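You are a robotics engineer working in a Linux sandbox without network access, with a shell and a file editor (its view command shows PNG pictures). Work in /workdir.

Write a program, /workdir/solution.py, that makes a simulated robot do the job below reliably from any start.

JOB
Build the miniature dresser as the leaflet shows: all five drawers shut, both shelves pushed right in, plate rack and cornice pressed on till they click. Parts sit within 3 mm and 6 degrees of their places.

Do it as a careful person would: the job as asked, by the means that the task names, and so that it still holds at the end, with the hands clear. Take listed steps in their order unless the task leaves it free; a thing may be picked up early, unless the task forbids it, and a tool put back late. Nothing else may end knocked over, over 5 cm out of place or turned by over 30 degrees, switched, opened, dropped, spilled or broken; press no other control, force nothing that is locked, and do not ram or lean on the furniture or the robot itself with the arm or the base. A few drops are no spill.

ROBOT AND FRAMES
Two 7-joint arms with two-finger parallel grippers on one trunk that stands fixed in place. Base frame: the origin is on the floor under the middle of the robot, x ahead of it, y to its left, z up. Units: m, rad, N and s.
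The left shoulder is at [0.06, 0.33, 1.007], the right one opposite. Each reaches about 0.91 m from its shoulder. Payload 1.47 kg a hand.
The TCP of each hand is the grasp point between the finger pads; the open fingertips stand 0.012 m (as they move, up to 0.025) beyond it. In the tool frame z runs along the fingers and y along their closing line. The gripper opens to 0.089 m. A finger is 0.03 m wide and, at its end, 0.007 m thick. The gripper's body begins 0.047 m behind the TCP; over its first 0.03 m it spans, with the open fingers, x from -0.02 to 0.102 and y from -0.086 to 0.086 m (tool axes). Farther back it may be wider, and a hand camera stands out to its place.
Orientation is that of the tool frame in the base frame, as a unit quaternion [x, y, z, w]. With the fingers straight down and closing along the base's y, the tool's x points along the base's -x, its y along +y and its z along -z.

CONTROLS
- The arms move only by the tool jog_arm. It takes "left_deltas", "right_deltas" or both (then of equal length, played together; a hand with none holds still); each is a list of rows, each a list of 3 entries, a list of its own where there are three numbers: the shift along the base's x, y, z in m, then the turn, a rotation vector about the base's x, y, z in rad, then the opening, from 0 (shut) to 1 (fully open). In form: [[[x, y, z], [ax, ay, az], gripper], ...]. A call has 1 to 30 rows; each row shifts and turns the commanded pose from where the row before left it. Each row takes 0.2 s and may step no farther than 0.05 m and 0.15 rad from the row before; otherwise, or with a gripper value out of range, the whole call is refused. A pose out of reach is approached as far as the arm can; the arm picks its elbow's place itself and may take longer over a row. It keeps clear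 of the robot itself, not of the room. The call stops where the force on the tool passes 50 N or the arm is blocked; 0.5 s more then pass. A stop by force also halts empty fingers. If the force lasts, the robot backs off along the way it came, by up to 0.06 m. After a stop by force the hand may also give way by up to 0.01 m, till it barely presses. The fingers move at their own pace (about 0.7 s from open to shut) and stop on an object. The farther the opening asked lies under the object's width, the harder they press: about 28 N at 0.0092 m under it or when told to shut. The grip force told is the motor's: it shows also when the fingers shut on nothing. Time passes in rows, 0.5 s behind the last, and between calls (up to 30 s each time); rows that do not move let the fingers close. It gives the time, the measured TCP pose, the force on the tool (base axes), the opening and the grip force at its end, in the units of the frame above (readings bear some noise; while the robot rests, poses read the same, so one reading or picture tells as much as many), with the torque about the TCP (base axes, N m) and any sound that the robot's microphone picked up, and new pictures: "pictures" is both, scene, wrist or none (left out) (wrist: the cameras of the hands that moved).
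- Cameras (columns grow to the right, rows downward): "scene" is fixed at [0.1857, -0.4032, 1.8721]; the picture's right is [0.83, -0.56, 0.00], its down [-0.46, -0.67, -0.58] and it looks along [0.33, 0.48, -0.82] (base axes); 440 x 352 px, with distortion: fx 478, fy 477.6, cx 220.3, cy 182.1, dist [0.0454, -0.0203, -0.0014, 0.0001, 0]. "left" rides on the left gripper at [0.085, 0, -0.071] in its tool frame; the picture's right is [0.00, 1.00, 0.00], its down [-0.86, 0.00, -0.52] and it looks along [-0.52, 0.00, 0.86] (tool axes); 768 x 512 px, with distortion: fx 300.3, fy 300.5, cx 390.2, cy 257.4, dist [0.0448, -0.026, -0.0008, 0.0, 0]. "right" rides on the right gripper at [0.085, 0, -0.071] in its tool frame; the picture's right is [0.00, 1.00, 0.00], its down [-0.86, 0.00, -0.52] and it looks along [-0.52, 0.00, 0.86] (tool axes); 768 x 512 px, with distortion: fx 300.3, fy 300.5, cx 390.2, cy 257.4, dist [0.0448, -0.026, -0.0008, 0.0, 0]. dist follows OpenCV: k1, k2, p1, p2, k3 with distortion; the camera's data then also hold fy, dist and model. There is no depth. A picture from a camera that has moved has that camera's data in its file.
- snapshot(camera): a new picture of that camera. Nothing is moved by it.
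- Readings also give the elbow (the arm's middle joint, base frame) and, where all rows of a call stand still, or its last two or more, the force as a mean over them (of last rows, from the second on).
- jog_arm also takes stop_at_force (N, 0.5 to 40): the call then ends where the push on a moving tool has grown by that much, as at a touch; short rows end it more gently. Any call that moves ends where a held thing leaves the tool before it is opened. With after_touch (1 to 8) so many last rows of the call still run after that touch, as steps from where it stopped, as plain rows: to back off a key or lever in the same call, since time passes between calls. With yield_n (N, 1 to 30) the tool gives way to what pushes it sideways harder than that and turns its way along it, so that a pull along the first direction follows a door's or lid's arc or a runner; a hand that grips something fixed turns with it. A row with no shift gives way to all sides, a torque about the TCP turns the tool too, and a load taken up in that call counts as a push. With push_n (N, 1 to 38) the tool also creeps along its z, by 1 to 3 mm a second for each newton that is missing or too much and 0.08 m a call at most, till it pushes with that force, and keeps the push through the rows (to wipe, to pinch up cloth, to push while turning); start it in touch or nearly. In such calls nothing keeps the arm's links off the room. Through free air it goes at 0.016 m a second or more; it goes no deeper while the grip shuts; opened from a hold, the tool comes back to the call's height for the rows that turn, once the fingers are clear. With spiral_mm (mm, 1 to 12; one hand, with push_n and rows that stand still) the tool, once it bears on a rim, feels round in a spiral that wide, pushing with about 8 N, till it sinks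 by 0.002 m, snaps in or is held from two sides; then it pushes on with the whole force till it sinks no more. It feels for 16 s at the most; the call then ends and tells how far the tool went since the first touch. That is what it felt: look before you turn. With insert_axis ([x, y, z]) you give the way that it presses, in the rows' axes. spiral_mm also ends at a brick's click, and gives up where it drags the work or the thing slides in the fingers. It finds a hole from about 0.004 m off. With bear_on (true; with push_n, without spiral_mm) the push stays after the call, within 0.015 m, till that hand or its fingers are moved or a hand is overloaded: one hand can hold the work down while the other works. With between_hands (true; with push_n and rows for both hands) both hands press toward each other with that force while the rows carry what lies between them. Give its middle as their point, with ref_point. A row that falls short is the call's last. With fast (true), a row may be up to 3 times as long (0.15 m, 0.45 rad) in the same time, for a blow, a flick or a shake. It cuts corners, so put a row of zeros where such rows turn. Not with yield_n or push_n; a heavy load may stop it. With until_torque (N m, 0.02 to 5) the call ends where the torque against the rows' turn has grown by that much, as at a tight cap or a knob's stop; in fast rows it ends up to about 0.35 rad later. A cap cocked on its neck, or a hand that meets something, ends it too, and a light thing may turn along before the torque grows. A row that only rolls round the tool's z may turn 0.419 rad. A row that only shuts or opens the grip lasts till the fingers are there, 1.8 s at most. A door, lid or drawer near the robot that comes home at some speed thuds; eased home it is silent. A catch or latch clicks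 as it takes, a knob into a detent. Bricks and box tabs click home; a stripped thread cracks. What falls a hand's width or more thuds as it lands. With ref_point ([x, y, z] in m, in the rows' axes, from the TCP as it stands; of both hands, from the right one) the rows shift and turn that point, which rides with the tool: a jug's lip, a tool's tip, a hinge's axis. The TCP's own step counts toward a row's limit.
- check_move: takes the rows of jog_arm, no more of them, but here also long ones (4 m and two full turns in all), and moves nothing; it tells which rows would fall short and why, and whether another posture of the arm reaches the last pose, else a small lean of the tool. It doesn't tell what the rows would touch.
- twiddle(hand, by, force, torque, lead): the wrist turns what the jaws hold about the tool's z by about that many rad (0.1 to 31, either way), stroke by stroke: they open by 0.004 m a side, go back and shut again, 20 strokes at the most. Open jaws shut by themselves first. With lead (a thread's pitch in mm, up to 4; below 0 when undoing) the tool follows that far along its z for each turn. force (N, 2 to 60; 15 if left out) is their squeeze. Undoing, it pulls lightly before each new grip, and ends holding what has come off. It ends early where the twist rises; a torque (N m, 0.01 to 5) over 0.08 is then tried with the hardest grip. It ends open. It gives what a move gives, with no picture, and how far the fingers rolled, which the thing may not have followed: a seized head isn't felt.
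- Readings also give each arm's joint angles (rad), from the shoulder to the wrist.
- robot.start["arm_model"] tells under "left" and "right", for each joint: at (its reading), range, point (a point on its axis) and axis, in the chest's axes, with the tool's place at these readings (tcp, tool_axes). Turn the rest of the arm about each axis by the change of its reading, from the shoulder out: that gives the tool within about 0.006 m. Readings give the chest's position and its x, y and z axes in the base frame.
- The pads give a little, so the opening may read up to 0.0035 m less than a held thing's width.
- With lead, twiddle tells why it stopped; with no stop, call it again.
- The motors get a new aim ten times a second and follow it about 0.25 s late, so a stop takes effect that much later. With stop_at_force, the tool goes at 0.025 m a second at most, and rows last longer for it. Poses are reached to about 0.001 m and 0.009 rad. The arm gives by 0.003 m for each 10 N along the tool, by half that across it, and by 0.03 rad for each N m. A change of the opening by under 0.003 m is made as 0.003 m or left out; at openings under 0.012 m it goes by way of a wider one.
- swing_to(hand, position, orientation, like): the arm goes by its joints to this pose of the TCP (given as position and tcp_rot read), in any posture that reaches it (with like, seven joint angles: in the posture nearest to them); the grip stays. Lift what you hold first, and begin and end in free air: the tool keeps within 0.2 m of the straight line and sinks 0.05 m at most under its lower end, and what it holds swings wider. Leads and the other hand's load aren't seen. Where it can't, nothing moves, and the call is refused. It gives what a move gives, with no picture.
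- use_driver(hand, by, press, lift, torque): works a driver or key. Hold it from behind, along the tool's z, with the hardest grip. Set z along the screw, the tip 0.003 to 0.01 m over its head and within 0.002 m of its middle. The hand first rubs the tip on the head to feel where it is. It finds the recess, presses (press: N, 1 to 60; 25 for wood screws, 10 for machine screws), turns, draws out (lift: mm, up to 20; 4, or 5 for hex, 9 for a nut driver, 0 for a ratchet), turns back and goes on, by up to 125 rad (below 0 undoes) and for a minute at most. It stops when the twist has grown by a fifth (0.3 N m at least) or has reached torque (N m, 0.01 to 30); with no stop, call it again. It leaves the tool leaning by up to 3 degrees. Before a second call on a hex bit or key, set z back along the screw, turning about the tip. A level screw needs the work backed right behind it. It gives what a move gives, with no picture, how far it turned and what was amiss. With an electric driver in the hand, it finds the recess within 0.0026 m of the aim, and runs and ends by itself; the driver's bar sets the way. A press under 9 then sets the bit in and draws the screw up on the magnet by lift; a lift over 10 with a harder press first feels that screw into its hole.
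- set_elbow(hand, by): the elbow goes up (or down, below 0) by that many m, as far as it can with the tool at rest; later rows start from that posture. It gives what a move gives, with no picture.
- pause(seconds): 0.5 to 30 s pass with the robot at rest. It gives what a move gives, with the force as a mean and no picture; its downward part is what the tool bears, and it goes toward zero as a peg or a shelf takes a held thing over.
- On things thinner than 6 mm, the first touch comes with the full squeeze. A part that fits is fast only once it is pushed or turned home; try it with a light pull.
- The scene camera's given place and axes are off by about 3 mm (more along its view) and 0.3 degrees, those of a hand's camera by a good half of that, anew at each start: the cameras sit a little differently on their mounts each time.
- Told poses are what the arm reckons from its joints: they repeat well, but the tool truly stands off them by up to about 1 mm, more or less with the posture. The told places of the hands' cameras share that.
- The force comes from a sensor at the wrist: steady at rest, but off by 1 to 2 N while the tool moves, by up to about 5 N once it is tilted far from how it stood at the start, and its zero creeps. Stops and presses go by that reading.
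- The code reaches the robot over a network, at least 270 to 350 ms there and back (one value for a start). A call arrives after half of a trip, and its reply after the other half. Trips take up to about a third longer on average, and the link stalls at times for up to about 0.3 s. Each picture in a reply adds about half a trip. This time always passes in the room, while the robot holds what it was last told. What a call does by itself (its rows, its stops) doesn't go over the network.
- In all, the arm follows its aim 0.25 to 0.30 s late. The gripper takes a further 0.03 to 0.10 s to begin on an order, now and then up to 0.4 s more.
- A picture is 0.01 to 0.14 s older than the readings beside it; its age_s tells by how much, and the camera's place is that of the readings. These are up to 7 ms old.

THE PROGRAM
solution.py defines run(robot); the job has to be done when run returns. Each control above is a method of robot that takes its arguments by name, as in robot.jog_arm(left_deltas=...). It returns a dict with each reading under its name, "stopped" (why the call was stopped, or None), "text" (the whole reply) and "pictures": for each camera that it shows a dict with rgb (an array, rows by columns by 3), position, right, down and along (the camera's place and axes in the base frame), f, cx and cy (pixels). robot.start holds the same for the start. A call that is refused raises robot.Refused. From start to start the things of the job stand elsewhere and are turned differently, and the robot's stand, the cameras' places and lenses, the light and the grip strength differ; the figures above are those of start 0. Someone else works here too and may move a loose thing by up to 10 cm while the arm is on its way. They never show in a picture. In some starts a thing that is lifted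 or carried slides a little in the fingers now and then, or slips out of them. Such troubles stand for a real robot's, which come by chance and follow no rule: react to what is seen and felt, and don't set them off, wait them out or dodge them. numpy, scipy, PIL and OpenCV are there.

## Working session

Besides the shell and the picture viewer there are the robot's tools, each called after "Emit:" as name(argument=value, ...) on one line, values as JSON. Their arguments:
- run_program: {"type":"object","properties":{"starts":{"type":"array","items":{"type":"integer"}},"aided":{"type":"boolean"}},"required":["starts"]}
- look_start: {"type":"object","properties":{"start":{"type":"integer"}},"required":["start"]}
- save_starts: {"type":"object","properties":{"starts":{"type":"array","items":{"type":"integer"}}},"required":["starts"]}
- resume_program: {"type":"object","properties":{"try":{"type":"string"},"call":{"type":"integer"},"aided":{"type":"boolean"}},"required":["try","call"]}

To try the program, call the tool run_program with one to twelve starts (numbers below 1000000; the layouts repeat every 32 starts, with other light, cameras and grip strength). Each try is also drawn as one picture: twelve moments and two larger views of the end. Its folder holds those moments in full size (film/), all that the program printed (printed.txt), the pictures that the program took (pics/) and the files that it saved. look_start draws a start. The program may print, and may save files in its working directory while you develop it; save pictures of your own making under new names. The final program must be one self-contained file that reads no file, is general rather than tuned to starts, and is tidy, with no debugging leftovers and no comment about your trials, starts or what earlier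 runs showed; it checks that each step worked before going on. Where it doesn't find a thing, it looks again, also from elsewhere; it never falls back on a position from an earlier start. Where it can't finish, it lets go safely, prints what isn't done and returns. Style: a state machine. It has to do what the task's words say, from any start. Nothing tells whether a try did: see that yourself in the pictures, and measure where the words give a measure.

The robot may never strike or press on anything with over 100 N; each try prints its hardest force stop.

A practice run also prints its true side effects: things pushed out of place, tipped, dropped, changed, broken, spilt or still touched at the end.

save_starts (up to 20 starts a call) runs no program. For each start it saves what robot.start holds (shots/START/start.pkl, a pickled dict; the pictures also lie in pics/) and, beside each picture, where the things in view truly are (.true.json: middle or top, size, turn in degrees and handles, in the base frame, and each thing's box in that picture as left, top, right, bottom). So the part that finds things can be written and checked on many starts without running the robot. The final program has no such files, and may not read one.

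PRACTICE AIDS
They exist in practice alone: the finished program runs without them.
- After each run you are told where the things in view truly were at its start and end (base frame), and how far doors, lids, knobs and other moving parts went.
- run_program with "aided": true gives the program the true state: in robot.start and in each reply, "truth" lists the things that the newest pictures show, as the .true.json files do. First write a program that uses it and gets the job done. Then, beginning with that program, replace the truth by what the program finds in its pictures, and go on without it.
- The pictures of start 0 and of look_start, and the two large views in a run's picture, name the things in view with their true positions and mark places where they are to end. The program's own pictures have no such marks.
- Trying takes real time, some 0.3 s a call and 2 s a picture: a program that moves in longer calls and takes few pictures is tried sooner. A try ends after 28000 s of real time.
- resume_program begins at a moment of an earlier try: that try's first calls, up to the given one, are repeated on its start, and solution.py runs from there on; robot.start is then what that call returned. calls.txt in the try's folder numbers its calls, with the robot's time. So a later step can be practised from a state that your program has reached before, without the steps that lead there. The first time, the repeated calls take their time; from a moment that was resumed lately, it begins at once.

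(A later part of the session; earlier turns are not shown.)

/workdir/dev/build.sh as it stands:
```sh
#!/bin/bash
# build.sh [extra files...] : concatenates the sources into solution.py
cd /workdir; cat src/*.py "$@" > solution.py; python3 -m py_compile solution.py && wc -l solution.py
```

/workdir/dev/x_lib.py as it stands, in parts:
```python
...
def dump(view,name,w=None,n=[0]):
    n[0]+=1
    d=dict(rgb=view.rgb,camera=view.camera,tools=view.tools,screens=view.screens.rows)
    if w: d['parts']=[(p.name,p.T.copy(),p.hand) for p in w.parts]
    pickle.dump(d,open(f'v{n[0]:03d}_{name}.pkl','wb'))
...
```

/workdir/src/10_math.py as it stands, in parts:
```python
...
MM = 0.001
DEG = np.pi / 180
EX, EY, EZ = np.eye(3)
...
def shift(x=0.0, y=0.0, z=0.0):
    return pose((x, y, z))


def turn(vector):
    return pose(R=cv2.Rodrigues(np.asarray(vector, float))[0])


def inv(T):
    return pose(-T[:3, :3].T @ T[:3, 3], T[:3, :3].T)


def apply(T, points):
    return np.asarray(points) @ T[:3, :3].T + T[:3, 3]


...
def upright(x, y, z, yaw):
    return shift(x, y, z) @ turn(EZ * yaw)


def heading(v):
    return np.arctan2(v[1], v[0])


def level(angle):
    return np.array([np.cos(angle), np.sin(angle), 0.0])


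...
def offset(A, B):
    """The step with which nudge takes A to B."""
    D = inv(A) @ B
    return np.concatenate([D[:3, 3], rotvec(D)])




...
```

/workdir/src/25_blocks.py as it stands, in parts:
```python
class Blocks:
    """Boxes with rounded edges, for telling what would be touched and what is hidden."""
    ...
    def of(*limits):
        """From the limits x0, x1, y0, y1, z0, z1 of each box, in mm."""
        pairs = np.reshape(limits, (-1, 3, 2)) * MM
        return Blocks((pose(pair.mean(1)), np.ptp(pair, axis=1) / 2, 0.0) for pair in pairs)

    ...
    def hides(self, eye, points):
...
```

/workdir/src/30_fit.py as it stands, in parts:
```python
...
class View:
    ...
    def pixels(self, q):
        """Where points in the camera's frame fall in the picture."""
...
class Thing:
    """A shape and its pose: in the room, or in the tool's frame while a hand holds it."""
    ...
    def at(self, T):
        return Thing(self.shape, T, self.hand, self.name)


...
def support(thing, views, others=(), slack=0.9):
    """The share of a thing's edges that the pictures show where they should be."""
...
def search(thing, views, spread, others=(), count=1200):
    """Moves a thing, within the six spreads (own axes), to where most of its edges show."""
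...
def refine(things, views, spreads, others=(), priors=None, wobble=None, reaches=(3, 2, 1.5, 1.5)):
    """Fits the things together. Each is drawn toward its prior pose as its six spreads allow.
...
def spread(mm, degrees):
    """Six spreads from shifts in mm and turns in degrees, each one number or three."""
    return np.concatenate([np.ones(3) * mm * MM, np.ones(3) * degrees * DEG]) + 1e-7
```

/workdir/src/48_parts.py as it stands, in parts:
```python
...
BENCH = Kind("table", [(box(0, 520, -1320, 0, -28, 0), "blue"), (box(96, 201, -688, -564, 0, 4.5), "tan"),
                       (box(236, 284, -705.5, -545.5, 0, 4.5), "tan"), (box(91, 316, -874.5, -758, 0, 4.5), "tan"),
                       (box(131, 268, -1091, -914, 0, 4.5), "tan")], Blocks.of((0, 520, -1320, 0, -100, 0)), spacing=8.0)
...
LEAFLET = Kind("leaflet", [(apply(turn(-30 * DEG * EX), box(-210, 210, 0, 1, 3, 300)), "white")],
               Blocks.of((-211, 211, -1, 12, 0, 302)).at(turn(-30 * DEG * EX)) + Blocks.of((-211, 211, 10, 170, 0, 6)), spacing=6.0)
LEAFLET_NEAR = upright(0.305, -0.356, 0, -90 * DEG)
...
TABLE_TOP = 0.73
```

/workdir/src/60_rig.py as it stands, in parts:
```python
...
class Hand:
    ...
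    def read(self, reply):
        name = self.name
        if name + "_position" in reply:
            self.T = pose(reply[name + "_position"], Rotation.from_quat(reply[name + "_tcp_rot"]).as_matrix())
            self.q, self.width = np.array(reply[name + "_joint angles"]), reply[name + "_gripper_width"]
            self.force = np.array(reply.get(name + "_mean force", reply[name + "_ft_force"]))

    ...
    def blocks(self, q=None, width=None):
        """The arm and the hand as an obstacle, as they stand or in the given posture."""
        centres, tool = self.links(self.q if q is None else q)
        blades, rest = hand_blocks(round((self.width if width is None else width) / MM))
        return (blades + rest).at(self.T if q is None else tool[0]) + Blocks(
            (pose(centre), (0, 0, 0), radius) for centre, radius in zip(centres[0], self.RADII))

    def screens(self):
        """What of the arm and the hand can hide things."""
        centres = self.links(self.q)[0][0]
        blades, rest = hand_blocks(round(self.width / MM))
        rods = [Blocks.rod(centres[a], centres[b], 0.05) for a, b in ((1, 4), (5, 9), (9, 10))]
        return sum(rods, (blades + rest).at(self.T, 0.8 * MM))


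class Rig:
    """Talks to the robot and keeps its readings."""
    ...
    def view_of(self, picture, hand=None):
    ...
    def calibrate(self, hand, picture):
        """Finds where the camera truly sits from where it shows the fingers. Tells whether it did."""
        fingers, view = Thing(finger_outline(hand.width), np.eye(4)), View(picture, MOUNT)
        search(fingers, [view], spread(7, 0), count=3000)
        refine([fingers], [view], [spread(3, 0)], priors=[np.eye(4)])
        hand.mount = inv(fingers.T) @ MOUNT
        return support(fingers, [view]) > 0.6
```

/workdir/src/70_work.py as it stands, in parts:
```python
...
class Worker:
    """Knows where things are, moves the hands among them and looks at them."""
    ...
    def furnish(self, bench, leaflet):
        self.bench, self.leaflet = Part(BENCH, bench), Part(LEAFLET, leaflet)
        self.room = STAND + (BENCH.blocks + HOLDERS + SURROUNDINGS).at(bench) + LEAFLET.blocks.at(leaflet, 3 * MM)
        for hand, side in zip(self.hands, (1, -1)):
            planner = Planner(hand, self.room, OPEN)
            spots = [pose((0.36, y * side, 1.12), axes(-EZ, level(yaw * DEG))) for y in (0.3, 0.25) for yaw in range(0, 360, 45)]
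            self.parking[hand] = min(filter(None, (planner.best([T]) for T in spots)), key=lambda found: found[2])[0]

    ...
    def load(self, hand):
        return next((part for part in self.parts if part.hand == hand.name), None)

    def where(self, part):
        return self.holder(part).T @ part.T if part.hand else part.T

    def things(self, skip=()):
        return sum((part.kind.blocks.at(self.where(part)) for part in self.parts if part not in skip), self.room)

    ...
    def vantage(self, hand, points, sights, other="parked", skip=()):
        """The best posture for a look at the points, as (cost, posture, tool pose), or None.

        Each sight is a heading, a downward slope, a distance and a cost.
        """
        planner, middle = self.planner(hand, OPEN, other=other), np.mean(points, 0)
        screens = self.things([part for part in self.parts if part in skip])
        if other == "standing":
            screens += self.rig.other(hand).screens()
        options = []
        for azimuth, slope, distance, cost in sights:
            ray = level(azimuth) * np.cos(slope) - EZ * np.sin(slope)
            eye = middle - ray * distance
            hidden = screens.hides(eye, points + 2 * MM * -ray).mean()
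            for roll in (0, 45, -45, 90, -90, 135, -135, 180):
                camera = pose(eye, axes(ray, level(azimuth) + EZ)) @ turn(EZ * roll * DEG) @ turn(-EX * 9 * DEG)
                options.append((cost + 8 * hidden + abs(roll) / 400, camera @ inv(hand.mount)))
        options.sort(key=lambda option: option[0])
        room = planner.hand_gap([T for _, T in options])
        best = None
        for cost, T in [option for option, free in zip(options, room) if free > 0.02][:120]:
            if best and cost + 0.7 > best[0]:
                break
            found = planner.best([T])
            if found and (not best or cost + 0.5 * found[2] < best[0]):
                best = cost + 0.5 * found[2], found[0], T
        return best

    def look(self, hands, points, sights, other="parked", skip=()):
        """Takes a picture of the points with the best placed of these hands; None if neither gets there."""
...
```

View /workdir/dev/v/a.png

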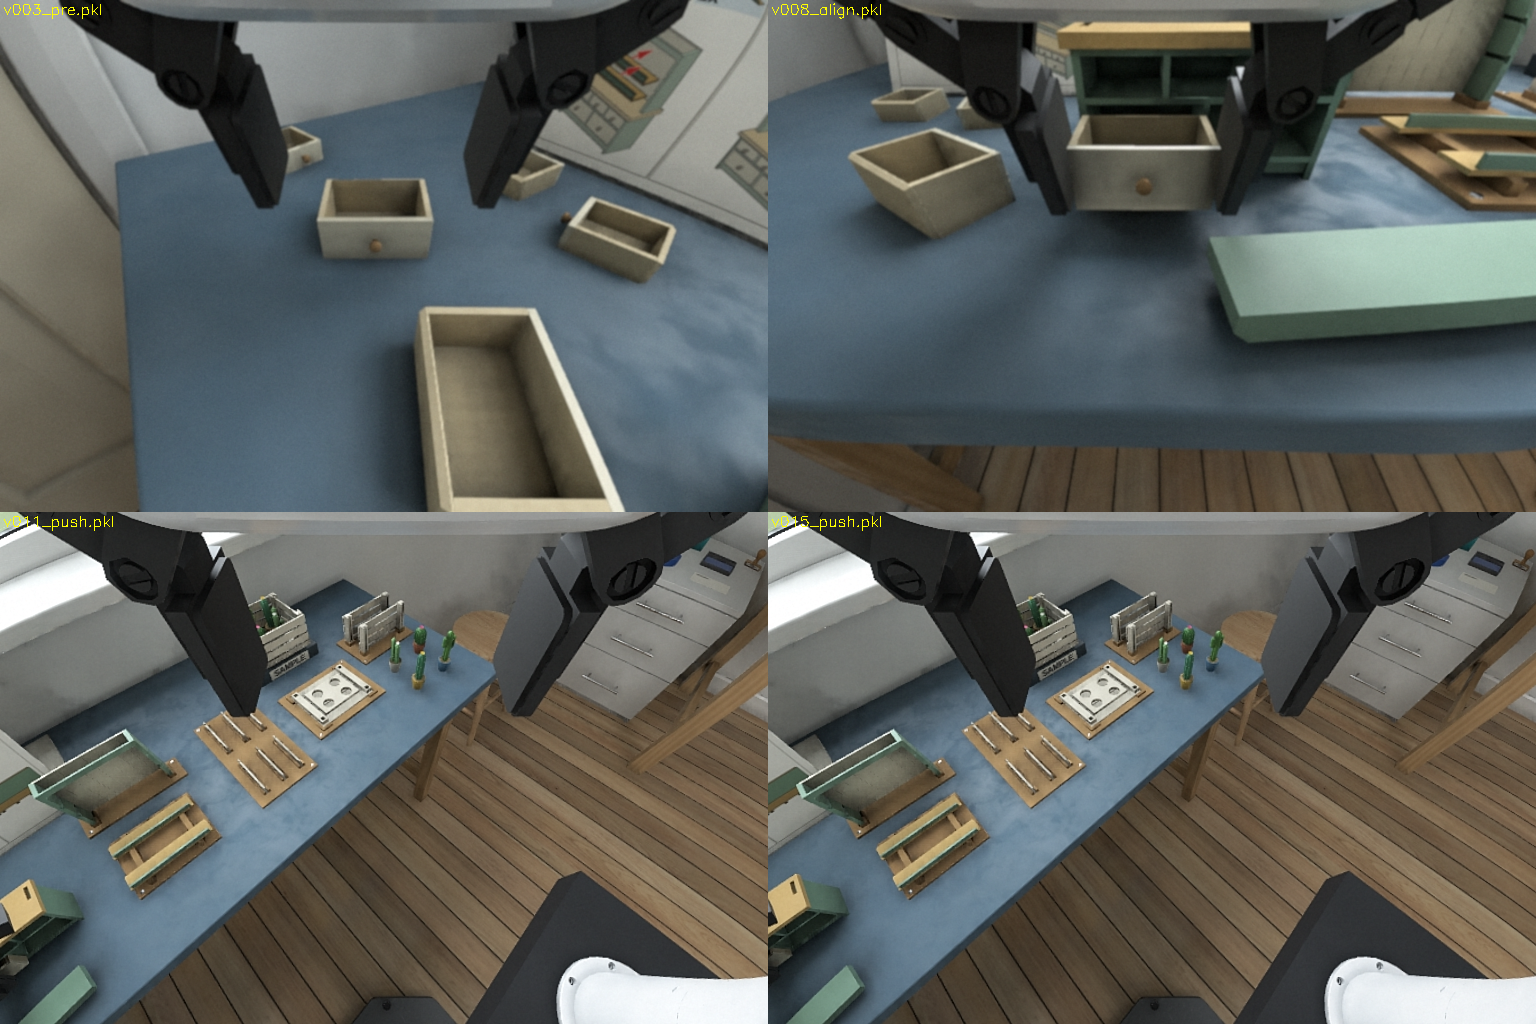

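```bash
cd /workdir; python3 - <<'E'
import json,glob
for s in range(32):
    T={}
    for f in glob.glob(f'shots/{s}/pics/*.true.json'):
        for t in json.load(open(f))['things']: T[(t['name'],tuple(t['centre']))]=t
    r=[t for t in T.values() if t['name']=='plate rack']; sh=[t for t in T.values() if t['name']=='dresser shelf']; lf=[t for t in T.values() if 'leaflet' in t['name']]
    print(s,[(t['centre'],t['yaw'],t['tilt'],t['foot_top_z']) for t in r],[(t['centre'],t['yaw']) for t in sh][:1],[(t['centre'],t['yaw']) for t in lf])
E
python3 - <<'E'
import pickle
d=pickle.load(open('/workdir/shots/1/start.pkl','rb')); print(d.keys()); print({k:(v if k!='rgb' else v.shape) for k,v in d['pictures']['scene'].items()})
E
```

```text
0 [([0.74, -0.065, 0.787], -90.0, 0, [0.736, 0.838])] [([0.601, -0.065, 0.748], -90.0)] []
1 [([0.729, -0.092, 0.748], -76.0, 88, [0.73, 0.765])] [([0.601, -0.165, 0.748], -90.0)] []
2 [([0.74, -0.165, 0.787], -90.0, 0, [0.736, 0.838])] [([0.601, -0.165, 0.748], -90.0)] []
3 [([0.79, -0.065, 0.787], -90.0, 0, [0.736, 0.838])] [([0.655, -0.065, 0.748], -87.0)] []
4 [([0.754, -0.166, 0.764], -45.0, 70, [0.733, 0.795])] [([0.601, -0.165, 0.748], -90.0)] []
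5 [([0.729, -0.173, 0.747], 92.0, 90, [0.73, 0.763])] [([0.598, -0.115, 0.748], -90.0)] []
6 [([0.732, -0.169, 0.747], 85.0, 90, [0.73, 0.763])] [([0.601, -0.115, 0.748], -90.0)] []
7 [([0.833, -0.184, 0.747], 176.0, 89, [0.73, 0.765])] [([0.651, -0.115, 0.748], -90.0)] []
8 [([0.837, -0.114, 0.746], 13.0, 90, [0.73, 0.761])] [([0.601, -0.115, 0.748], -90.0)] []
9 [([0.79, -0.165, 0.787], -90.0, 0, [0.736, 0.838])] [([0.651, -0.165, 0.748], -90.0)] []
10 [([0.893, -0.172, 0.744], -61.0, 90, [0.73, 0.758])] [([0.601, -0.115, 0.748], -90.0)] []
11 [([0.829, -0.066, 0.747], 36.0, 94, [0.73, 0.765])] [([0.601, -0.065, 0.748], -90.0)] []
12 [([0.74, -0.115, 0.787], -90.0, 0, [0.736, 0.838])] [([0.601, -0.115, 0.748], -90.0)] []
13 [([0.78, 0.039, 0.744], -91.0, 90, [0.73, 0.758])] [([0.659, -0.167, 0.748], -92.0)] []
14 [([0.79, -0.065, 0.787], -90.0, 0, [0.736, 0.838])] [([0.643, -0.065, 0.748], -87.0)] []
15 [([0.731, -0.132, 0.75], 96.0, 92, [0.734, 0.766])] [([0.601, -0.115, 0.748], -90.0)] []
16 [([0.74, -0.165, 0.787], -90.0, 0, [0.736, 0.838])] [([0.601, -0.165, 0.748], -90.0)] []
17 [([0.826, -0.119, 0.747], 29.0, 90, [0.73, 0.763])] [([0.651, -0.065, 0.748], -90.0)] []
18 [([0.766, -0.117, 0.744], -9.0, 90, [0.73, 0.758])] [([0.599, -0.062, 0.748], -89.0)] []
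19 [([0.697, 0.033, 0.744], 116.0, 90, [0.73, 0.758])] [([0.612, -0.166, 0.748], -88.0)] []
20 [([0.74, -0.115, 0.787], -90.0, 0, [0.736, 0.838])] [([0.601, -0.115, 0.748], -90.0)] []
21 [([0.798, -0.079, 0.748], 162.0, 88, [0.73, 0.765])] [([0.651, -0.015, 0.748], -90.0)] []
22 [([0.784, -0.187, 0.747], 10.0, 90, [0.73, 0.763])] [([0.601, -0.115, 0.748], -90.0)] []
23 [([0.712, -0.248, 0.749], -147.0, 90, [0.735, 0.763])] [([0.596, -0.165, 0.748], -97.0)] []
24 [([0.75, -0.154, 0.748], 156.0, 89, [0.73, 0.766])] [([0.601, -0.115, 0.748], -90.0)] []
25 [([0.762, -0.177, 0.747], 82.0, 90, [0.73, 0.763])] [([0.596, -0.114, 0.748], -92.0)] []
26 [([0.769, -0.142, 0.747], 151.0, 89, [0.73, 0.764])] [([0.601, -0.115, 0.748], -90.0)] []
27 [([0.79, -0.115, 0.787], -90.0, 0, [0.736, 0.838])] [([0.651, -0.116, 0.748], -90.0)] []
28 [([0.808, -0.222, 0.747], -80.0, 87, [0.73, 0.764])] [([0.588, -0.163, 0.748], -88.0)] []
29 [([0.752, -0.229, 0.748], 158.0, 88, [0.73, 0.765])] [([0.601, -0.165, 0.748], -90.0)] []
30 [([0.737, -0.009, 0.781], -101.0, 0, [0.73, 0.832])] [([0.594, -0.165, 0.748], -94.0)] []
31 [([0.865, -0.232, 0.747], -108.0, 87, [0.73, 0.763])] [([0.651, -0.165, 0.748], -90.0)] []
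dict_keys(['stopped', 'text', 'time', 'left_position', 'left_tcp_rot', 'left_ft_force', 'left_ft_torque', 'left_gripper_width', 'left_gripper_force', 'left_joint angles', 'left_elbow', 'right_position', 'right_tcp_rot', 'right_ft_force', 'right_ft_torque', 'right_gripper_width', 'right_gripper_force', 'right_joint angles', 'right_elbow', 'chest position', 'chest axes', 'pictures', 'arm_model'])
{'position': array([ 0.3737, -0.4389,  1.5604]), 'right': array([ 0.9496, -0.3135,  0.    ]), 'down': array([-0.2529, -0.7661, -0.5909]), 'along': array([ 0.1853,  0.5611, -0.8068]), 'f': 434.9, 'cx': 220.3, 'cy': 182.1, 'fy': 434.5, 'dist': array([ 0.0454, -0.0203, -0.0014,  0.0001,  0.    ]), 'model': 'radial', 'age_s': 0.02, 'rgb': (352, 440, 3)}
```

```bash
cd /workdir; cat > src/35_find.py <<'E'


# ---------------------------------------------------------------- finding shapes in pictures

def edge_field(view):
    """For each pixel a complex number: how clear an edge is there, and twice the heading that it has if level."""
    gx, gy = (cv2.Sobel(view.image, cv2.CV_32F, *order, scale=0.125) for order in ((1, 0), (0, 1)))
    tensor = (gx * gx - gy * gy).sum(2) + 2j * (gx * gy).sum(2)
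    size = np.abs(tensor).astype(np.float32) + 1e-6
    clear = size / (size + (1.2 * view.grain) ** 2) * size / cv2.dilate(size, np.ones((3, 3)))
    across = np.sqrt(tensor / size)
    rows, columns = np.indices(size.shape)
    x, y = (columns - view.centre[0]) / view.focus[0], (rows - view.centre[1]) / view.focus[1]
    normal = np.stack([across.real, across.imag, -x * across.real - y * across.imag], -1) @ view.camera[:2, :3].T
    field = -(normal[..., 0] + 1j * normal[..., 1]) ** 2
    field *= clear / (np.abs(field) + 1e-9)
    return np.dstack([field.real, field.imag]).astype(np.float32)


class Relief:
    """The edges of some views, laid over a level grid at any height."""

    def __init__(self, views, low, high, rim, cell=2 * MM):
        self.views, self.cell, self.low = views, cell, np.asarray(low[:2]) - rim
        self.rim = round(rim / cell)
        self.shape = tuple(np.rint((np.asarray(high[:2]) + rim - self.low) / cell).astype(int))
        self.spots = np.moveaxis(np.indices(self.shape), 0, -1) * cell + self.low
        self.fields, self.layers = [self.prepare(view) for view in views], {}

    def prepare(self, view):
        """A view's widened edges, with a weight that is zero where a hand is in the way."""
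        middle = np.append(self.spots.mean((0, 1)), TABLE_TOP)
        blur = np.clip(0.8 * self.cell * view.focus[0] / np.linalg.norm(view.camera[:3, 3] - middle), 1, 2.5)
        field = cv2.GaussianBlur(edge_field(view), (0, 0), blur) * (1.6 * blur)
        field /= np.maximum(1, np.linalg.norm(field, axis=2, keepdims=True))
        height, width = field.shape[:2]
        uv = np.moveaxis(np.mgrid[2:height:4, 2:width:4][::-1], 0, -1)
        rays = np.dstack([(uv - view.centre) / view.focus, np.ones(uv.shape[:2])]).reshape(-1, 3)
        free = ~view.screens.hides(view.camera[:3, 3], apply(view.camera, rays * 2))
        free = cv2.resize(free.reshape(uv.shape[:2]).astype(np.float32), (width, height))[..., None]
        return np.dstack([field * free, free]).astype(np.float32)

    def layer(self, number):
        if number not in self.layers:
            points = np.dstack([self.spots, np.full(self.shape, number * self.cell)])[::4, ::4]
            total = np.zeros((*self.shape, 3), np.float32)
            to_fine = np.float32([[4, 0, 0], [0, 4, 0]])
            for view, field in zip(self.views, self.fields):
                q = apply(inv(view.camera), points)
                sharpness = np.minimum(1, (self.cell * view.focus[0] / np.linalg.norm(q, axis=2) / 2) ** 2)
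                coarse = np.dstack([view.pixels(q), sharpness * (np.hypot(q[..., 0], q[..., 1]) < 1.5 * q[..., 2])])
                fine = cv2.warpAffine(np.clip(coarse, -1e4, 1e4).astype(np.float32), to_fine, self.shape[::-1],
                                      borderMode=cv2.BORDER_REPLICATE)
                total += cv2.remap(field, fine[..., 0], fine[..., 1], cv2.INTER_LINEAR) * fine[..., 2:]
            self.layers[number] = np.ascontiguousarray(np.moveaxis(total[..., :2] / (total[..., 2:] + 0.05), 2, 0))
        return self.layers[number]

    def candidates(self, shape, rest, yaws, count):
        """The likeliest poses of a shape that lies as in rest, but shifted and turned; each with a score."""
        points, dirs = apply(rest, shape.points), shape.dirs @ rest[:3, :3].T
        eyes = apply(inv(rest), [rest[:3, 3] + 0.3 * EZ + 0.15 * level(a) for a in np.arange(5) * 72 * DEG])
        shown = np.mean([~shape.hides(eye, shape.points) for eye in eyes], 0) > 0.7
        usable = np.flatnonzero(shown & (np.abs(dirs[:, 2]) < 0.5))
        usable = np.random.default_rng(0).permutation(usable)[:70]
        points, slants = points[usable], 2 * np.arctan2(dirs[usable, 1], dirs[usable, 0])
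        layers = [self.layer(round(z / self.cell)) for z in points[:, 2]]
        rows, columns = np.array(self.shape) - 2 * self.rim
        best, best_yaw = np.full((rows, columns), -np.inf, np.float32), np.zeros((rows, columns))
        for yaw in yaws:
            score = np.zeros((rows, columns), np.float32)
            cells = np.clip(np.rint(apply(turn(EZ * yaw), points)[:, :2] / self.cell).astype(int), -self.rim, self.rim) + self.rim
            for layer, (i, j), slant in zip(layers, cells, slants + 2 * yaw):
                for plane, share in zip(layer, (np.cos(slant), np.sin(slant))):
                    cv2.scaleAdd(plane[i:i + rows, j:j + columns], share, score, score)
            best_yaw[score > best] = yaw
            best = np.maximum(best, score)
        peaks = np.argwhere(best == cv2.dilate(best, np.ones((9, 9))))
        peaks = peaks[np.argsort(-best[tuple(peaks.T)])[:count]]
        return [(best[i, j] / len(points), upright(*self.spots[i + self.rim, j + self.rim], 0, best_yaw[i, j]) @ rest) for i, j in peaks]
E
cat > dev/t_bench.py <<'E'
exec(open('/workdir/dev/core.py').read())
class Fake:
    def __init__(s,n): s.start=pickle.load(open(f'/workdir/shots/{n}/start.pkl','rb'))
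for n in map(int,sys.argv[1:]):
    t=time.time(); r=Fake(n); rig=Rig(r)
    ok=[rig.calibrate(h,r.start['pictures'][h.name]) for h in rig.hands]
    views=[rig.view_of(r.start['pictures'][h.name],h) for h in rig.hands]+[rig.view_of(r.start['pictures']['scene'])]
    rel=Relief(views,(0.55,-0.2),(0.95,0.05),0.72,4*MM)
    rest=shift(-0.26,0.66,TABLE_TOP)
    c=rel.candidates(BENCH.shape,rest,np.arange(-3,3.1,0.5)*DEG,4)
    out=[]
    for s,T in c:
        b=Thing(BENCH.shape,T); search(b,views,spread((8,8,3),(0.1,0.1,0.6))); refine([b],views,[spread((8,8,3),(0.02,0.02,0.6))],wobble=0.002)
        out.append((round(support(b,views),2),round(float(s),2),b.T[:3,3].round(4).tolist(),round(heading(b.T[:,0])/DEG,2)))
    print(n,ok,[(float(o[0]),o[1]) for o in out],max(out)[2:],'%.1fs'%(time.time()-t))
E
python3 dev/t_bench.py $(seq 0 33)
```

```text
0 [np.True_, np.True_] [(0.56, 0.66), (0.43, 0.31), (0.34, 0.22), (0.34, 0.22)] ([0.4801, 0.5616, 0.7294], np.float64(0.08)) 1.1s
1 [np.True_, np.True_] [(0.39, 0.65), (0.41, 0.44), (0.41, 0.38), (0.38, 0.27)] ([0.4759, 0.4953, 0.7296], np.float64(0.27)) 1.0s
2 [np.True_, np.True_] [(0.61, 0.65), (0.31, 0.49), (0.39, 0.35), (0.39, 0.32)] ([0.4794, 0.4594, 0.7307], np.float64(-0.06)) 1.0s
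3 [np.True_, np.True_] [(0.56, 0.66), (0.37, 0.45), (0.23, 0.45), (0.36, 0.25)] ([0.5318, 0.5587, 0.7303], np.float64(-0.19)) 1.0s
4 [np.True_, np.True_] [(0.64, 0.66), (0.36, 0.47), (0.39, 0.3), (0.36, 0.23)] ([0.4811, 0.4605, 0.7275], np.float64(-0.07)) 1.1s
5 [np.True_, np.True_] [(0.28, 0.55), (0.21, 0.38), (0.25, 0.32), (0.25, 0.25)] ([0.4806, 0.5094, 0.73], np.float64(0.06)) 1.0s
6 [np.True_, np.True_] [(0.46, 0.54), (0.42, 0.39), (0.42, 0.29), (0.36, 0.23)] ([0.4805, 0.5103, 0.7301], np.float64(-0.1)) 0.9s
7 [np.True_, np.True_] [(0.54, 0.59), (0.42, 0.28), (0.46, 0.27), (0.31, 0.24)] ([0.5309, 0.5091, 0.7298], np.float64(-0.12)) 1.0s
8 [np.True_, np.True_] [(0.51, 0.64), (0.32, 0.46), (0.29, 0.22), (0.28, 0.21)] ([0.4807, 0.5096, 0.7297], np.float64(-0.05)) 1.1s
9 [np.True_, np.True_] [(0.47, 0.62), (0.27, 0.4), (0.32, 0.38), (0.34, 0.28)] ([0.5312, 0.4601, 0.729], np.float64(-0.02)) 1.2s
10 [np.True_, np.True_] [(0.59, 0.67), (0.37, 0.46), (0.3, 0.33), (0.24, 0.28)] ([0.4783, 0.5089, 0.729], np.float64(0.09)) 1.1s
11 [np.True_, np.True_] [(0.39, 0.63), (0.31, 0.45), (0.3, 0.29), (0.38, 0.29)] ([0.4799, 0.5613, 0.7314], np.float64(0.09)) 1.3s
12 [np.True_, np.True_] [(0.43, 0.62), (0.35, 0.38), (0.35, 0.36), (0.34, 0.25)] ([0.4718, 0.5106, 0.73], np.float64(0.31)) 1.2s
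13 [np.True_, np.True_] [(0.65, 0.68), (0.5, 0.5), (0.52, 0.48), (0.48, 0.36)] ([0.5286, 0.459, 0.7289], np.float64(-0.03)) 1.1s
14 [np.True_, np.True_] [(0.56, 0.63), (0.55, 0.29), (0.31, 0.24), (0.26, 0.23)] ([0.5308, 0.5609, 0.7292], np.float64(-0.24)) 1.3s
15 [np.True_, np.True_] [(0.52, 0.61), (0.26, 0.25), (0.23, 0.24), (0.34, 0.23)] ([0.4806, 0.5122, 0.7296], np.float64(-0.11)) 1.2s
16 [np.True_, np.True_] [(0.33, 0.66), (0.29, 0.5), (0.35, 0.43), (0.35, 0.27)] ([0.4818, 0.5267, 0.7298], np.float64(-0.12)) 1.1s
17 [np.True_, np.True_] [(0.54, 0.64), (0.37, 0.36), (0.47, 0.35), (0.33, 0.28)] ([0.5297, 0.5587, 0.7292], np.float64(0.03)) 1.0s
18 [np.True_, np.True_] [(0.31, 0.66), (0.27, 0.28), (0.27, 0.25), (0.26, 0.25)] ([0.4792, 0.5628, 0.73], np.float64(0.1)) 0.9s
19 [np.True_, np.True_] [(0.56, 0.65), (0.33, 0.44), (0.33, 0.24), (0.36, 0.21)] ([0.481, 0.459, 0.7317], np.float64(-0.17)) 0.9s
20 [np.True_, np.True_] [(0.52, 0.61), (0.33, 0.43), (0.35, 0.29), (0.33, 0.28)] ([0.4785, 0.5104, 0.7311], np.float64(0.21)) 1.0s
21 [np.True_, np.True_] [(0.43, 0.65), (0.49, 0.35), (0.26, 0.27), (0.28, 0.23)] ([0.5297, 0.7066, 0.7305], np.float64(0.06)) 0.9s
22 [np.True_, np.True_] [(0.42, 0.63), (0.33, 0.36), (0.28, 0.36), (0.27, 0.29)] ([0.4799, 0.5111, 0.7306], np.float64(-0.01)) 0.9s
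23 [np.True_, np.True_] [(0.4, 0.62), (0.28, 0.41), (0.32, 0.3), (0.37, 0.27)] ([0.4783, 0.4624, 0.7311], np.float64(0.27)) 1.0s
24 [np.True_, np.True_] [(0.51, 0.67), (0.27, 0.38), (0.43, 0.32), (0.36, 0.28)] ([0.4805, 0.5126, 0.7287], np.float64(-0.05)) 1.1s
25 [np.True_, np.True_] [(0.47, 0.54), (0.31, 0.31), (0.33, 0.31), (0.31, 0.21)] ([0.4825, 0.5117, 0.7286], np.float64(-0.28)) 1.1s
26 [np.True_, np.True_] [(0.53, 0.59), (0.27, 0.42), (0.29, 0.27), (0.27, 0.26)] ([0.4829, 0.5086, 0.7276], np.float64(-0.23)) 1.0s
27 [np.True_, np.True_] [(0.66, 0.65), (0.58, 0.48), (0.55, 0.34), (0.31, 0.3)] ([0.529, 0.5117, 0.728], np.float64(0.03)) 1.0s
28 [np.True_, np.True_] [(0.41, 0.67), (0.46, 0.27), (0.38, 0.27), (0.46, 0.25)] ([0.4818, 0.5604, 0.7279], np.float64(-0.09)) 1.2s
29 [np.True_, np.True_] [(0.69, 0.64), (0.33, 0.4), (0.44, 0.32), (0.3, 0.27)] ([0.479, 0.4605, 0.7295], np.float64(0.07)) 1.0s
30 [np.True_, np.True_] [(0.36, 0.67), (0.24, 0.5), (0.19, 0.43), (0.47, 0.31)] ([0.4802, 0.5853, 0.7296], np.float64(0.05)) 1.1s
31 [np.True_, np.True_] [(0.26, 0.61), (0.39, 0.4), (0.34, 0.33), (0.45, 0.3)] ([0.5299, 0.6133, 0.7277], np.float64(0.06)) 1.1s
32 [np.True_, np.True_] [(0.3, 0.66), (0.41, 0.46), (0.49, 0.3), (0.34, 0.27)] ([0.4816, 0.657, 0.7284], np.float64(-0.17)) 1.2s
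33 [np.True_, np.True_] [(0.56, 0.54), (0.36, 0.42), (0.3, 0.38), (0.43, 0.24)] ([0.4809, 0.4601, 0.7305], np.float64(-0.11)) 1.4s
```

```bash
cd /workdir; cat > dev/t_bench.py <<'E'
exec(open('/workdir/dev/core.py').read())
class Fake:
    def __init__(s,n): s.start=pickle.load(open(f'/workdir/shots/{n}/start.pkl','rb'))
ims=[]
for n in map(int,sys.argv[1:]):
    t=time.time(); r=Fake(n); rig=Rig(r)
    ok=[rig.calibrate(h,r.start['pictures'][h.name]) for h in rig.hands]
    views=[rig.view_of(r.start['pictures'][h.name],h) for h in rig.hands]+[rig.view_of(r.start['pictures']['scene'])]
    rel=Relief(views,(0.55,-0.25),(0.95,0.05),0.72,4*MM)
    rest=shift(-0.26,0.66,TABLE_TOP)
    s,T=rel.candidates(BENCH.shape,rest,np.arange(-3,3.1,0.5)*DEG,1)[0]
    b=Thing(BENCH.shape,T); s0=b.T[:3,3].copy(); y0=heading(b.T[:,0])/DEG
    refine([b],views,[spread((5,5,1),(0.0,0.0,0.4))],wobble=0.002,reaches=(5,4,3,2))
    lf=Thing(LEAFLET.shape,b.T@LEAFLET_NEAR); search(lf,views,spread((25,25,0),(0,0,5)),count=3000); refine([lf],views,[spread((5,5,0),(0,0,1))],wobble=0.002)
    print(n,round(float(s),2),s0.round(3),round(y0,2),'->',b.T[:3,3].round(4),round(heading(b.T[:,0])/DEG,2),round(support(b,views,[lf]),2),'leaf',(offset(b.T@LEAFLET_NEAR,lf.T)*1000)[[0,1,5]].round(),round(support(lf,views),2))
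E
python3 dev/t_bench.py $(seq 0 33)
```

```text
0 0.66 [0.478 0.562 0.73 ] 0.0 -> [0.4798 0.5612 0.7294] 0.08 0.6 leaf [ 4.  4. 35.] 0.64
1 0.64 [0.478 0.466 0.73 ] 0.0 -> [0.4766 0.4611 0.7313] 0.24 0.5 leaf [20. -1. -7.] 0.63
2 0.67 [0.478 0.462 0.73 ] 0.0 -> [0.4795 0.4593 0.7302] -0.03 0.62 leaf [-30. -11. -18.] 0.47
3 0.66 [0.53  0.558 0.73 ] 0.0 -> [0.5313 0.5584 0.7301] -0.0 0.38 leaf [ 8. -1.  5.] 0.61
4 0.67 [0.478 0.462 0.73 ] 0.0 -> [0.4813 0.4607 0.7291] -0.03 0.55 leaf [32. -9.  5.] 0.63
5 0.56 [0.478 0.51  0.73 ] 0.0 -> [0.4807 0.51   0.7303] 0.06 0.32 leaf [ -25.  -33. -117.] 0.55
6 0.54 [0.478 0.514 0.73 ] 0.0 -> [0.4802 0.5102 0.7299] -0.06 0.39 leaf [ 11.   2. -31.] 0.75
7 0.58 [0.53 0.51 0.73] 0.0 -> [0.5304 0.5101 0.7304] -0.11 0.61 leaf [ 13. -16.  41.] 0.34
8 0.66 [0.478 0.51  0.73 ] 0.0 -> [0.4807 0.5103 0.7304] -0.03 0.51 leaf [ 18. -15.  34.] 0.65
9 0.62 [0.53  0.462 0.73 ] 0.0 -> [0.5317 0.4601 0.7296] -0.02 0.39 leaf [-2. -7. 14.] 0.6
10 0.68 [0.478 0.51  0.73 ] 0.0 -> [0.4781 0.5086 0.7301] 0.08 0.62 leaf [ 15. -21.  71.] 0.5
11 0.65 [0.478 0.562 0.73 ] 0.0 -> [0.4805 0.561  0.7298] 0.11 0.34 leaf [ 30. -21.  30.] 0.62
12 0.62 [0.468 0.508 0.73 ] 0.5 -> [0.4722 0.5108 0.7301] 0.33 0.45 leaf [ 9. -7. -7.] 0.52
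13 0.67 [0.53  0.462 0.73 ] 0.0 -> [0.5294 0.4601 0.7301] 0.03 0.5 leaf [-12.  -4. -11.] 0.41
14 0.63 [0.53  0.558 0.73 ] 0.0 -> [0.531  0.5616 0.7301] -0.28 0.51 leaf [11. -5. -4.] 0.51
15 0.61 [0.478 0.51  0.73 ] 0.0 -> [0.4807 0.5136 0.7296] -0.08 0.5 leaf [ 19.   7. -10.] 0.48
16 0.67 [0.478 0.462 0.73 ] 0.0 -> [0.4809 0.461  0.7298] -0.02 0.43 leaf [-11.   1. -28.] 0.44
17 0.64 [0.53  0.562 0.73 ] 0.0 -> [0.5311 0.5627 0.7314] -0.48 0.43 leaf [ 33. -13.   5.] 0.42
18 0.66 [0.484 0.564 0.73 ] -0.5 -> [0.4806 0.562  0.7297] 0.05 0.28 leaf [ 20. -11.  19.] 0.44
19 0.64 [0.478 0.458 0.73 ] 0.0 -> [0.4802 0.4585 0.7304] 0.02 0.5 leaf [-14.  10.  -6.] 0.61
20 0.6 [0.472 0.512 0.73 ] 0.5 -> [0.4769 0.5078 0.7308] 0.44 0.38 leaf [ 32. -14.  13.] 0.5
21 0.66 [0.53 0.61 0.73] 0.0 -> [0.5298 0.6105 0.7303] 0.17 0.49 leaf [-20.   3. -31.] 0.66
22 0.62 [0.478 0.51  0.73 ] 0.0 -> [0.4797 0.5118 0.7305] -0.21 0.62 leaf [ 32. -11.   6.] 0.62
23 0.61 [0.478 0.462 0.73 ] 0.0 -> [0.4792 0.4619 0.7295] 0.24 0.41 leaf [-6. -6. 65.] 0.48
24 0.68 [0.478 0.51  0.73 ] 0.0 -> [0.4808 0.513  0.7298] -0.03 0.39 leaf [-19. -17. -52.] 0.73
25 0.54 [0.478 0.51  0.73 ] 0.0 -> [0.4828 0.5124 0.7299] -0.55 0.41 leaf [34.  0. 15.] 0.46
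26 0.58 [0.478 0.506 0.73 ] 0.0 -> [0.4834 0.5085 0.7294] -0.18 0.44 leaf [ 21. -32.  69.] 0.53
27 0.64 [0.53 0.51 0.73] 0.0 -> [0.5295 0.5118 0.7296] 0.04 0.61 leaf [27. -1. -0.] 0.33
28 0.68 [0.484 0.464 0.73 ] -0.5 -> [0.4822 0.4617 0.7294] -0.05 0.4 leaf [ 21. -11.  -9.] 0.43
29 0.62 [0.478 0.462 0.73 ] 0.0 -> [0.4792 0.461  0.7301] 0.09 0.65 leaf [-17. -24.  28.] 0.48
30 0.68 [0.472 0.46  0.73 ] 0.5 -> [0.4793 0.4621 0.7301] 0.16 0.52 leaf [21.  6. -4.] 0.29
31 0.61 [0.53  0.458 0.73 ] 0.0 -> [0.5308 0.4608 0.7297] 0.11 0.3 leaf [28. -4.  2.] 0.41
32 0.66 [0.478 0.562 0.73 ] 0.0 -> [0.4807 0.5608 0.7298] 0.0 0.4 leaf [ 3. -5. 23.] 0.43
33 0.55 [0.47  0.462 0.73 ] 0.0 -> [0.4673 0.4602 0.7284] 0.09 0.41 leaf [31.  8.  6.] 0.63
```

```bash
cd /workdir; cat > dev/x2.py <<'E'
def run(robot):
    w=Worker(robot); rig=w.rig; start=robot.start
    for h in w.hands: rig.calibrate(h,start['pictures'][h.name])
    views=[rig.view_of(start['pictures'][h.name],h) for h in rig.hands]+[rig.view_of(start['pictures']['scene'])]
    s,T=Relief(views,(0.55,-0.25),(0.95,0.05),0.72,4*MM).candidates(BENCH.shape,shift(-0.26,0.66,TABLE_TOP),np.arange(-3,3.1,0.5)*DEG,1)[0]
    b=Thing(BENCH.shape,T); refine([b],views,[spread((5,5,1),(0.0,0.0,0.4))],wobble=0.002,reaches=(5,4,3,2))
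    w.furnish(b.T,b.T@LEAFLET_NEAR)
    room=w.room; w.room=room+Blocks.of((0,400,-900,0,0,125)).at(b.T)+LEAFLET.blocks.at(w.leaflet.T,0.03)
    out=[]; truth=[]
    for hand,x,y,az in [(w.hands[0],0.17,-0.13,25),(w.hands[0],0.15,-0.27,-50),(w.hands[0],0.15,-0.42,30),(w.hands[0],0.17,-0.57,-50),
                        (w.hands[1],0.15,-0.47,60),(w.hands[1],0.25,-0.62,0),(w.hands[1],0.25,-0.74,40)]:
        t=time.time()
        v=w.look([hand],apply(b.T,[(x,y,0.01)]),[((az+da)*DEG,s*DEG,d,abs(da)/30+abs(s-60)/15+(d-0.29)*15) for da in(0,-20,20,-40,40) for s in (50,60,70) for d in (0.29,0.33)],skip=())
        print(hand.name,v is not None and (v.camera[:3,3].round(2),v.camera[:3,2].round(2)),round(time.time()-t,1),rig.reply['time'])
        if v:
            p=dict(rig.reply['pictures'][hand.name]); out.append(dict(pic=p,camera=v.camera,tools=v.tools,screens=v.screens.rows))
            tr=rig.reply['truth']; truth.append(tr['things'] if isinstance(tr,dict) else tr)
    pickle.dump(dict(views=out,truth=truth,bench=b.T),open('survey.pkl','wb'))
E
python3 - <<'E'
import re
s=open('/workdir/src/70_work.py').read()
s=s.replace("screens = self.things([part for part in self.parts if part in skip])","screens = sum((part.kind.blocks.at(self.where(part)) for part in self.parts if part not in skip), LEAFLET.blocks.at(self.leaflet.T))")
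open('/workdir/src/70_work.py','w').write(s)
E
dev/build.sh dev/x_lib.py dev/x2.py
```

```text
1321 solution.py
```

Emit:
run_program(starts=[1,4], aided=true)

```text
start 1: the program crashed; ended at 4 s after 2 calls; force stops 0; side effects: none; picture: runs/010_start1/film.png
truly, at the start (base frame, m): dresser base middle [0.571, -0.049, 0.765], turned 175.0 degrees; small dresser drawer middle [0.656, 0.344, 0.738], turned -143.0 degrees; small dresser drawer middle [0.649, 0.223, 0.738], turned 142.0 degrees; small dresser drawer middle [0.708, 0.071, 0.738], turned 110.0 degrees; wide dresser drawer middle [0.55, 0.236, 0.743], turned 159.0 degrees; wide dresser drawer middle [0.569, 0.141, 0.743], turned 114.0 degrees; dresser shelf middle [0.601, -0.165, 0.748], turned -90.0 degrees; dresser shelf middle [0.659, -0.165, 0.748], turned -90.0 degrees; plate rack middle [0.729, -0.092, 0.748], turned -76.0 degrees; dresser cornice middle [0.568, 0.051, 0.739], turned -174.0 degrees; eared end slat middle [0.626, -0.319, 0.744], turned -90.0 degrees; door lever middle [0.339, 0.522, 1.021], turned to -0.0 degrees (shut 0.0, open 40.0); eared end slat middle [0.626, -0.355, 0.744], turned -90.0 degrees; eared end slat middle [0.626, -0.391, 0.744], turned -90.0 degrees
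truly, at the end (base frame, m): dresser base middle [0.571, -0.049, 0.765], turned 175.0 degrees; small dresser drawer middle [0.656, 0.344, 0.738], turned -143.0 degrees; small dresser drawer middle [0.649, 0.223, 0.738], turned 142.0 degrees; small dresser drawer middle [0.708, 0.071, 0.738], turned 110.0 degrees; wide dresser drawer middle [0.55, 0.236, 0.743], turned 159.0 degrees; wide dresser drawer middle [0.569, 0.141, 0.743], turned 114.0 degrees; dresser shelf middle [0.601, -0.165, 0.748], turned -90.0 degrees; dresser shelf middle [0.659, -0.165, 0.748], turned -90.0 degrees; plate rack middle [0.729, -0.092, 0.748], turned -76.0 degrees; dresser cornice middle [0.568, 0.051, 0.739], turned -174.0 degrees; door lever middle [0.339, 0.522, 1.021], turned to -0.0 degrees (shut 0.0, open 40.0); dresser leaflet middle [0.875, 0.075, 0.863], turned -90.0 degrees; eared end slat middle [0.626, -0.319, 0.744], turned -90.0 degrees; eared end slat middle [0.626, -0.355, 0.744], turned -90.0 degrees; eared end slat middle [0.626, -0.391, 0.744], turned -90.0 degrees
truly, parts that move: door lever turns from 0 (shut) to 40 (open) degrees: -0 at the start, -0 to -0 on the way, -0 at the end
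Traceback (most recent call last):
  File "solution.py", line 1317, in run
    print(hand.name,v is not None and (v.camera[:3,3].round(2),v.camera[:3,2].round(2)),round(time.time()-t,1),rig.reply['time'])
                                                                                                               ~~~~~~~~~^^^^^^^^
KeyError: 'time'

start 4: the program crashed; ended at 4 s after 2 calls; force stops 0; side effects: none; picture: runs/010_start4/film.png
truly, at the start (base frame, m): dresser base middle [0.591, 0.026, 0.765], turned 10.0 degrees; small dresser drawer middle [0.683, 0.349, 0.738], turned 70.0 degrees; small dresser drawer middle [0.604, 0.139, 0.738], turned 122.0 degrees; small dresser drawer middle [0.694, 0.221, 0.738], turned 14.0 degrees; wide dresser drawer middle [0.559, 0.317, 0.743], turned 32.0 degrees; wide dresser drawer middle [0.598, 0.22, 0.743], turned -105.0 degrees; dresser shelf middle [0.601, -0.165, 0.748], turned -90.0 degrees; dresser shelf middle [0.659, -0.165, 0.748], turned -90.0 degrees; plate rack middle [0.754, -0.166, 0.764], turned -45.0 degrees; dresser cornice middle [0.52, -0.161, 0.739], turned 109.0 degrees; door lever middle [0.339, 0.522, 1.021], turned to -0.0 degrees (shut 0.0, open 40.0); eared end slat middle [0.626, -0.319, 0.744], turned -90.0 degrees; eared end slat middle [0.626, -0.355, 0.744], turned -90.0 degrees; eared end slat middle [0.626, -0.391, 0.744], turned -90.0 degrees
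truly, at the end (base frame, m): dresser base middle [0.591, 0.026, 0.765], turned 10.0 degrees; small dresser drawer middle [0.683, 0.349, 0.738], turned 70.0 degrees; small dresser drawer middle [0.604, 0.139, 0.738], turned 122.0 degrees; small dresser drawer middle [0.694, 0.221, 0.738], turned 14.0 degrees; wide dresser drawer middle [0.559, 0.317, 0.743], turned 32.0 degrees; wide dresser drawer middle [0.598, 0.22, 0.743], turned -105.0 degrees; dresser shelf middle [0.601, -0.165, 0.748], turned -90.0 degrees; dresser shelf middle [0.659, -0.165, 0.748], turned -90.0 degrees; plate rack middle [0.754, -0.166, 0.764], turned -45.0 degrees; dresser cornice middle [0.52, -0.161, 0.739], turned 109.0 degrees; door lever middle [0.339, 0.522, 1.021], turned to -0.0 degrees (shut 0.0, open 40.0); dresser leaflet middle [0.875, 0.075, 0.863], turned -90.0 degrees; eared end slat middle [0.626, -0.319, 0.744], turned -90.0 degrees; eared end slat middle [0.626, -0.355, 0.744], turned -90.0 degrees; eared end slat middle [0.626, -0.391, 0.744], turned -90.0 degrees
truly, parts that move: door lever turns from 0 (shut) to 40 (open) degrees: -0 at the start, -0 to -0 on the way, -0 at the end
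Traceback (most recent call last):
  File "solution.py", line 1317, in run
    print(hand.name,v is not None and (v.camera[:3,3].round(2),v.camera[:3,2].round(2)),round(time.time()-t,1),rig.reply['time'])
                                                                                                               ~~~~~~~~~^^^^^^^^
KeyError: 'time'
```

```bash
cd /workdir; sed -i "s/,rig.reply\['time'\])/)/; s/^        print(hand.name,v is not None.*/        print(hand.name[0],v is not None,round(time.time()-t,1),end='; ')/" dev/x2.py; dev/build.sh dev/x_lib.py dev/x2.py
```

```text
1321 solution.py
```

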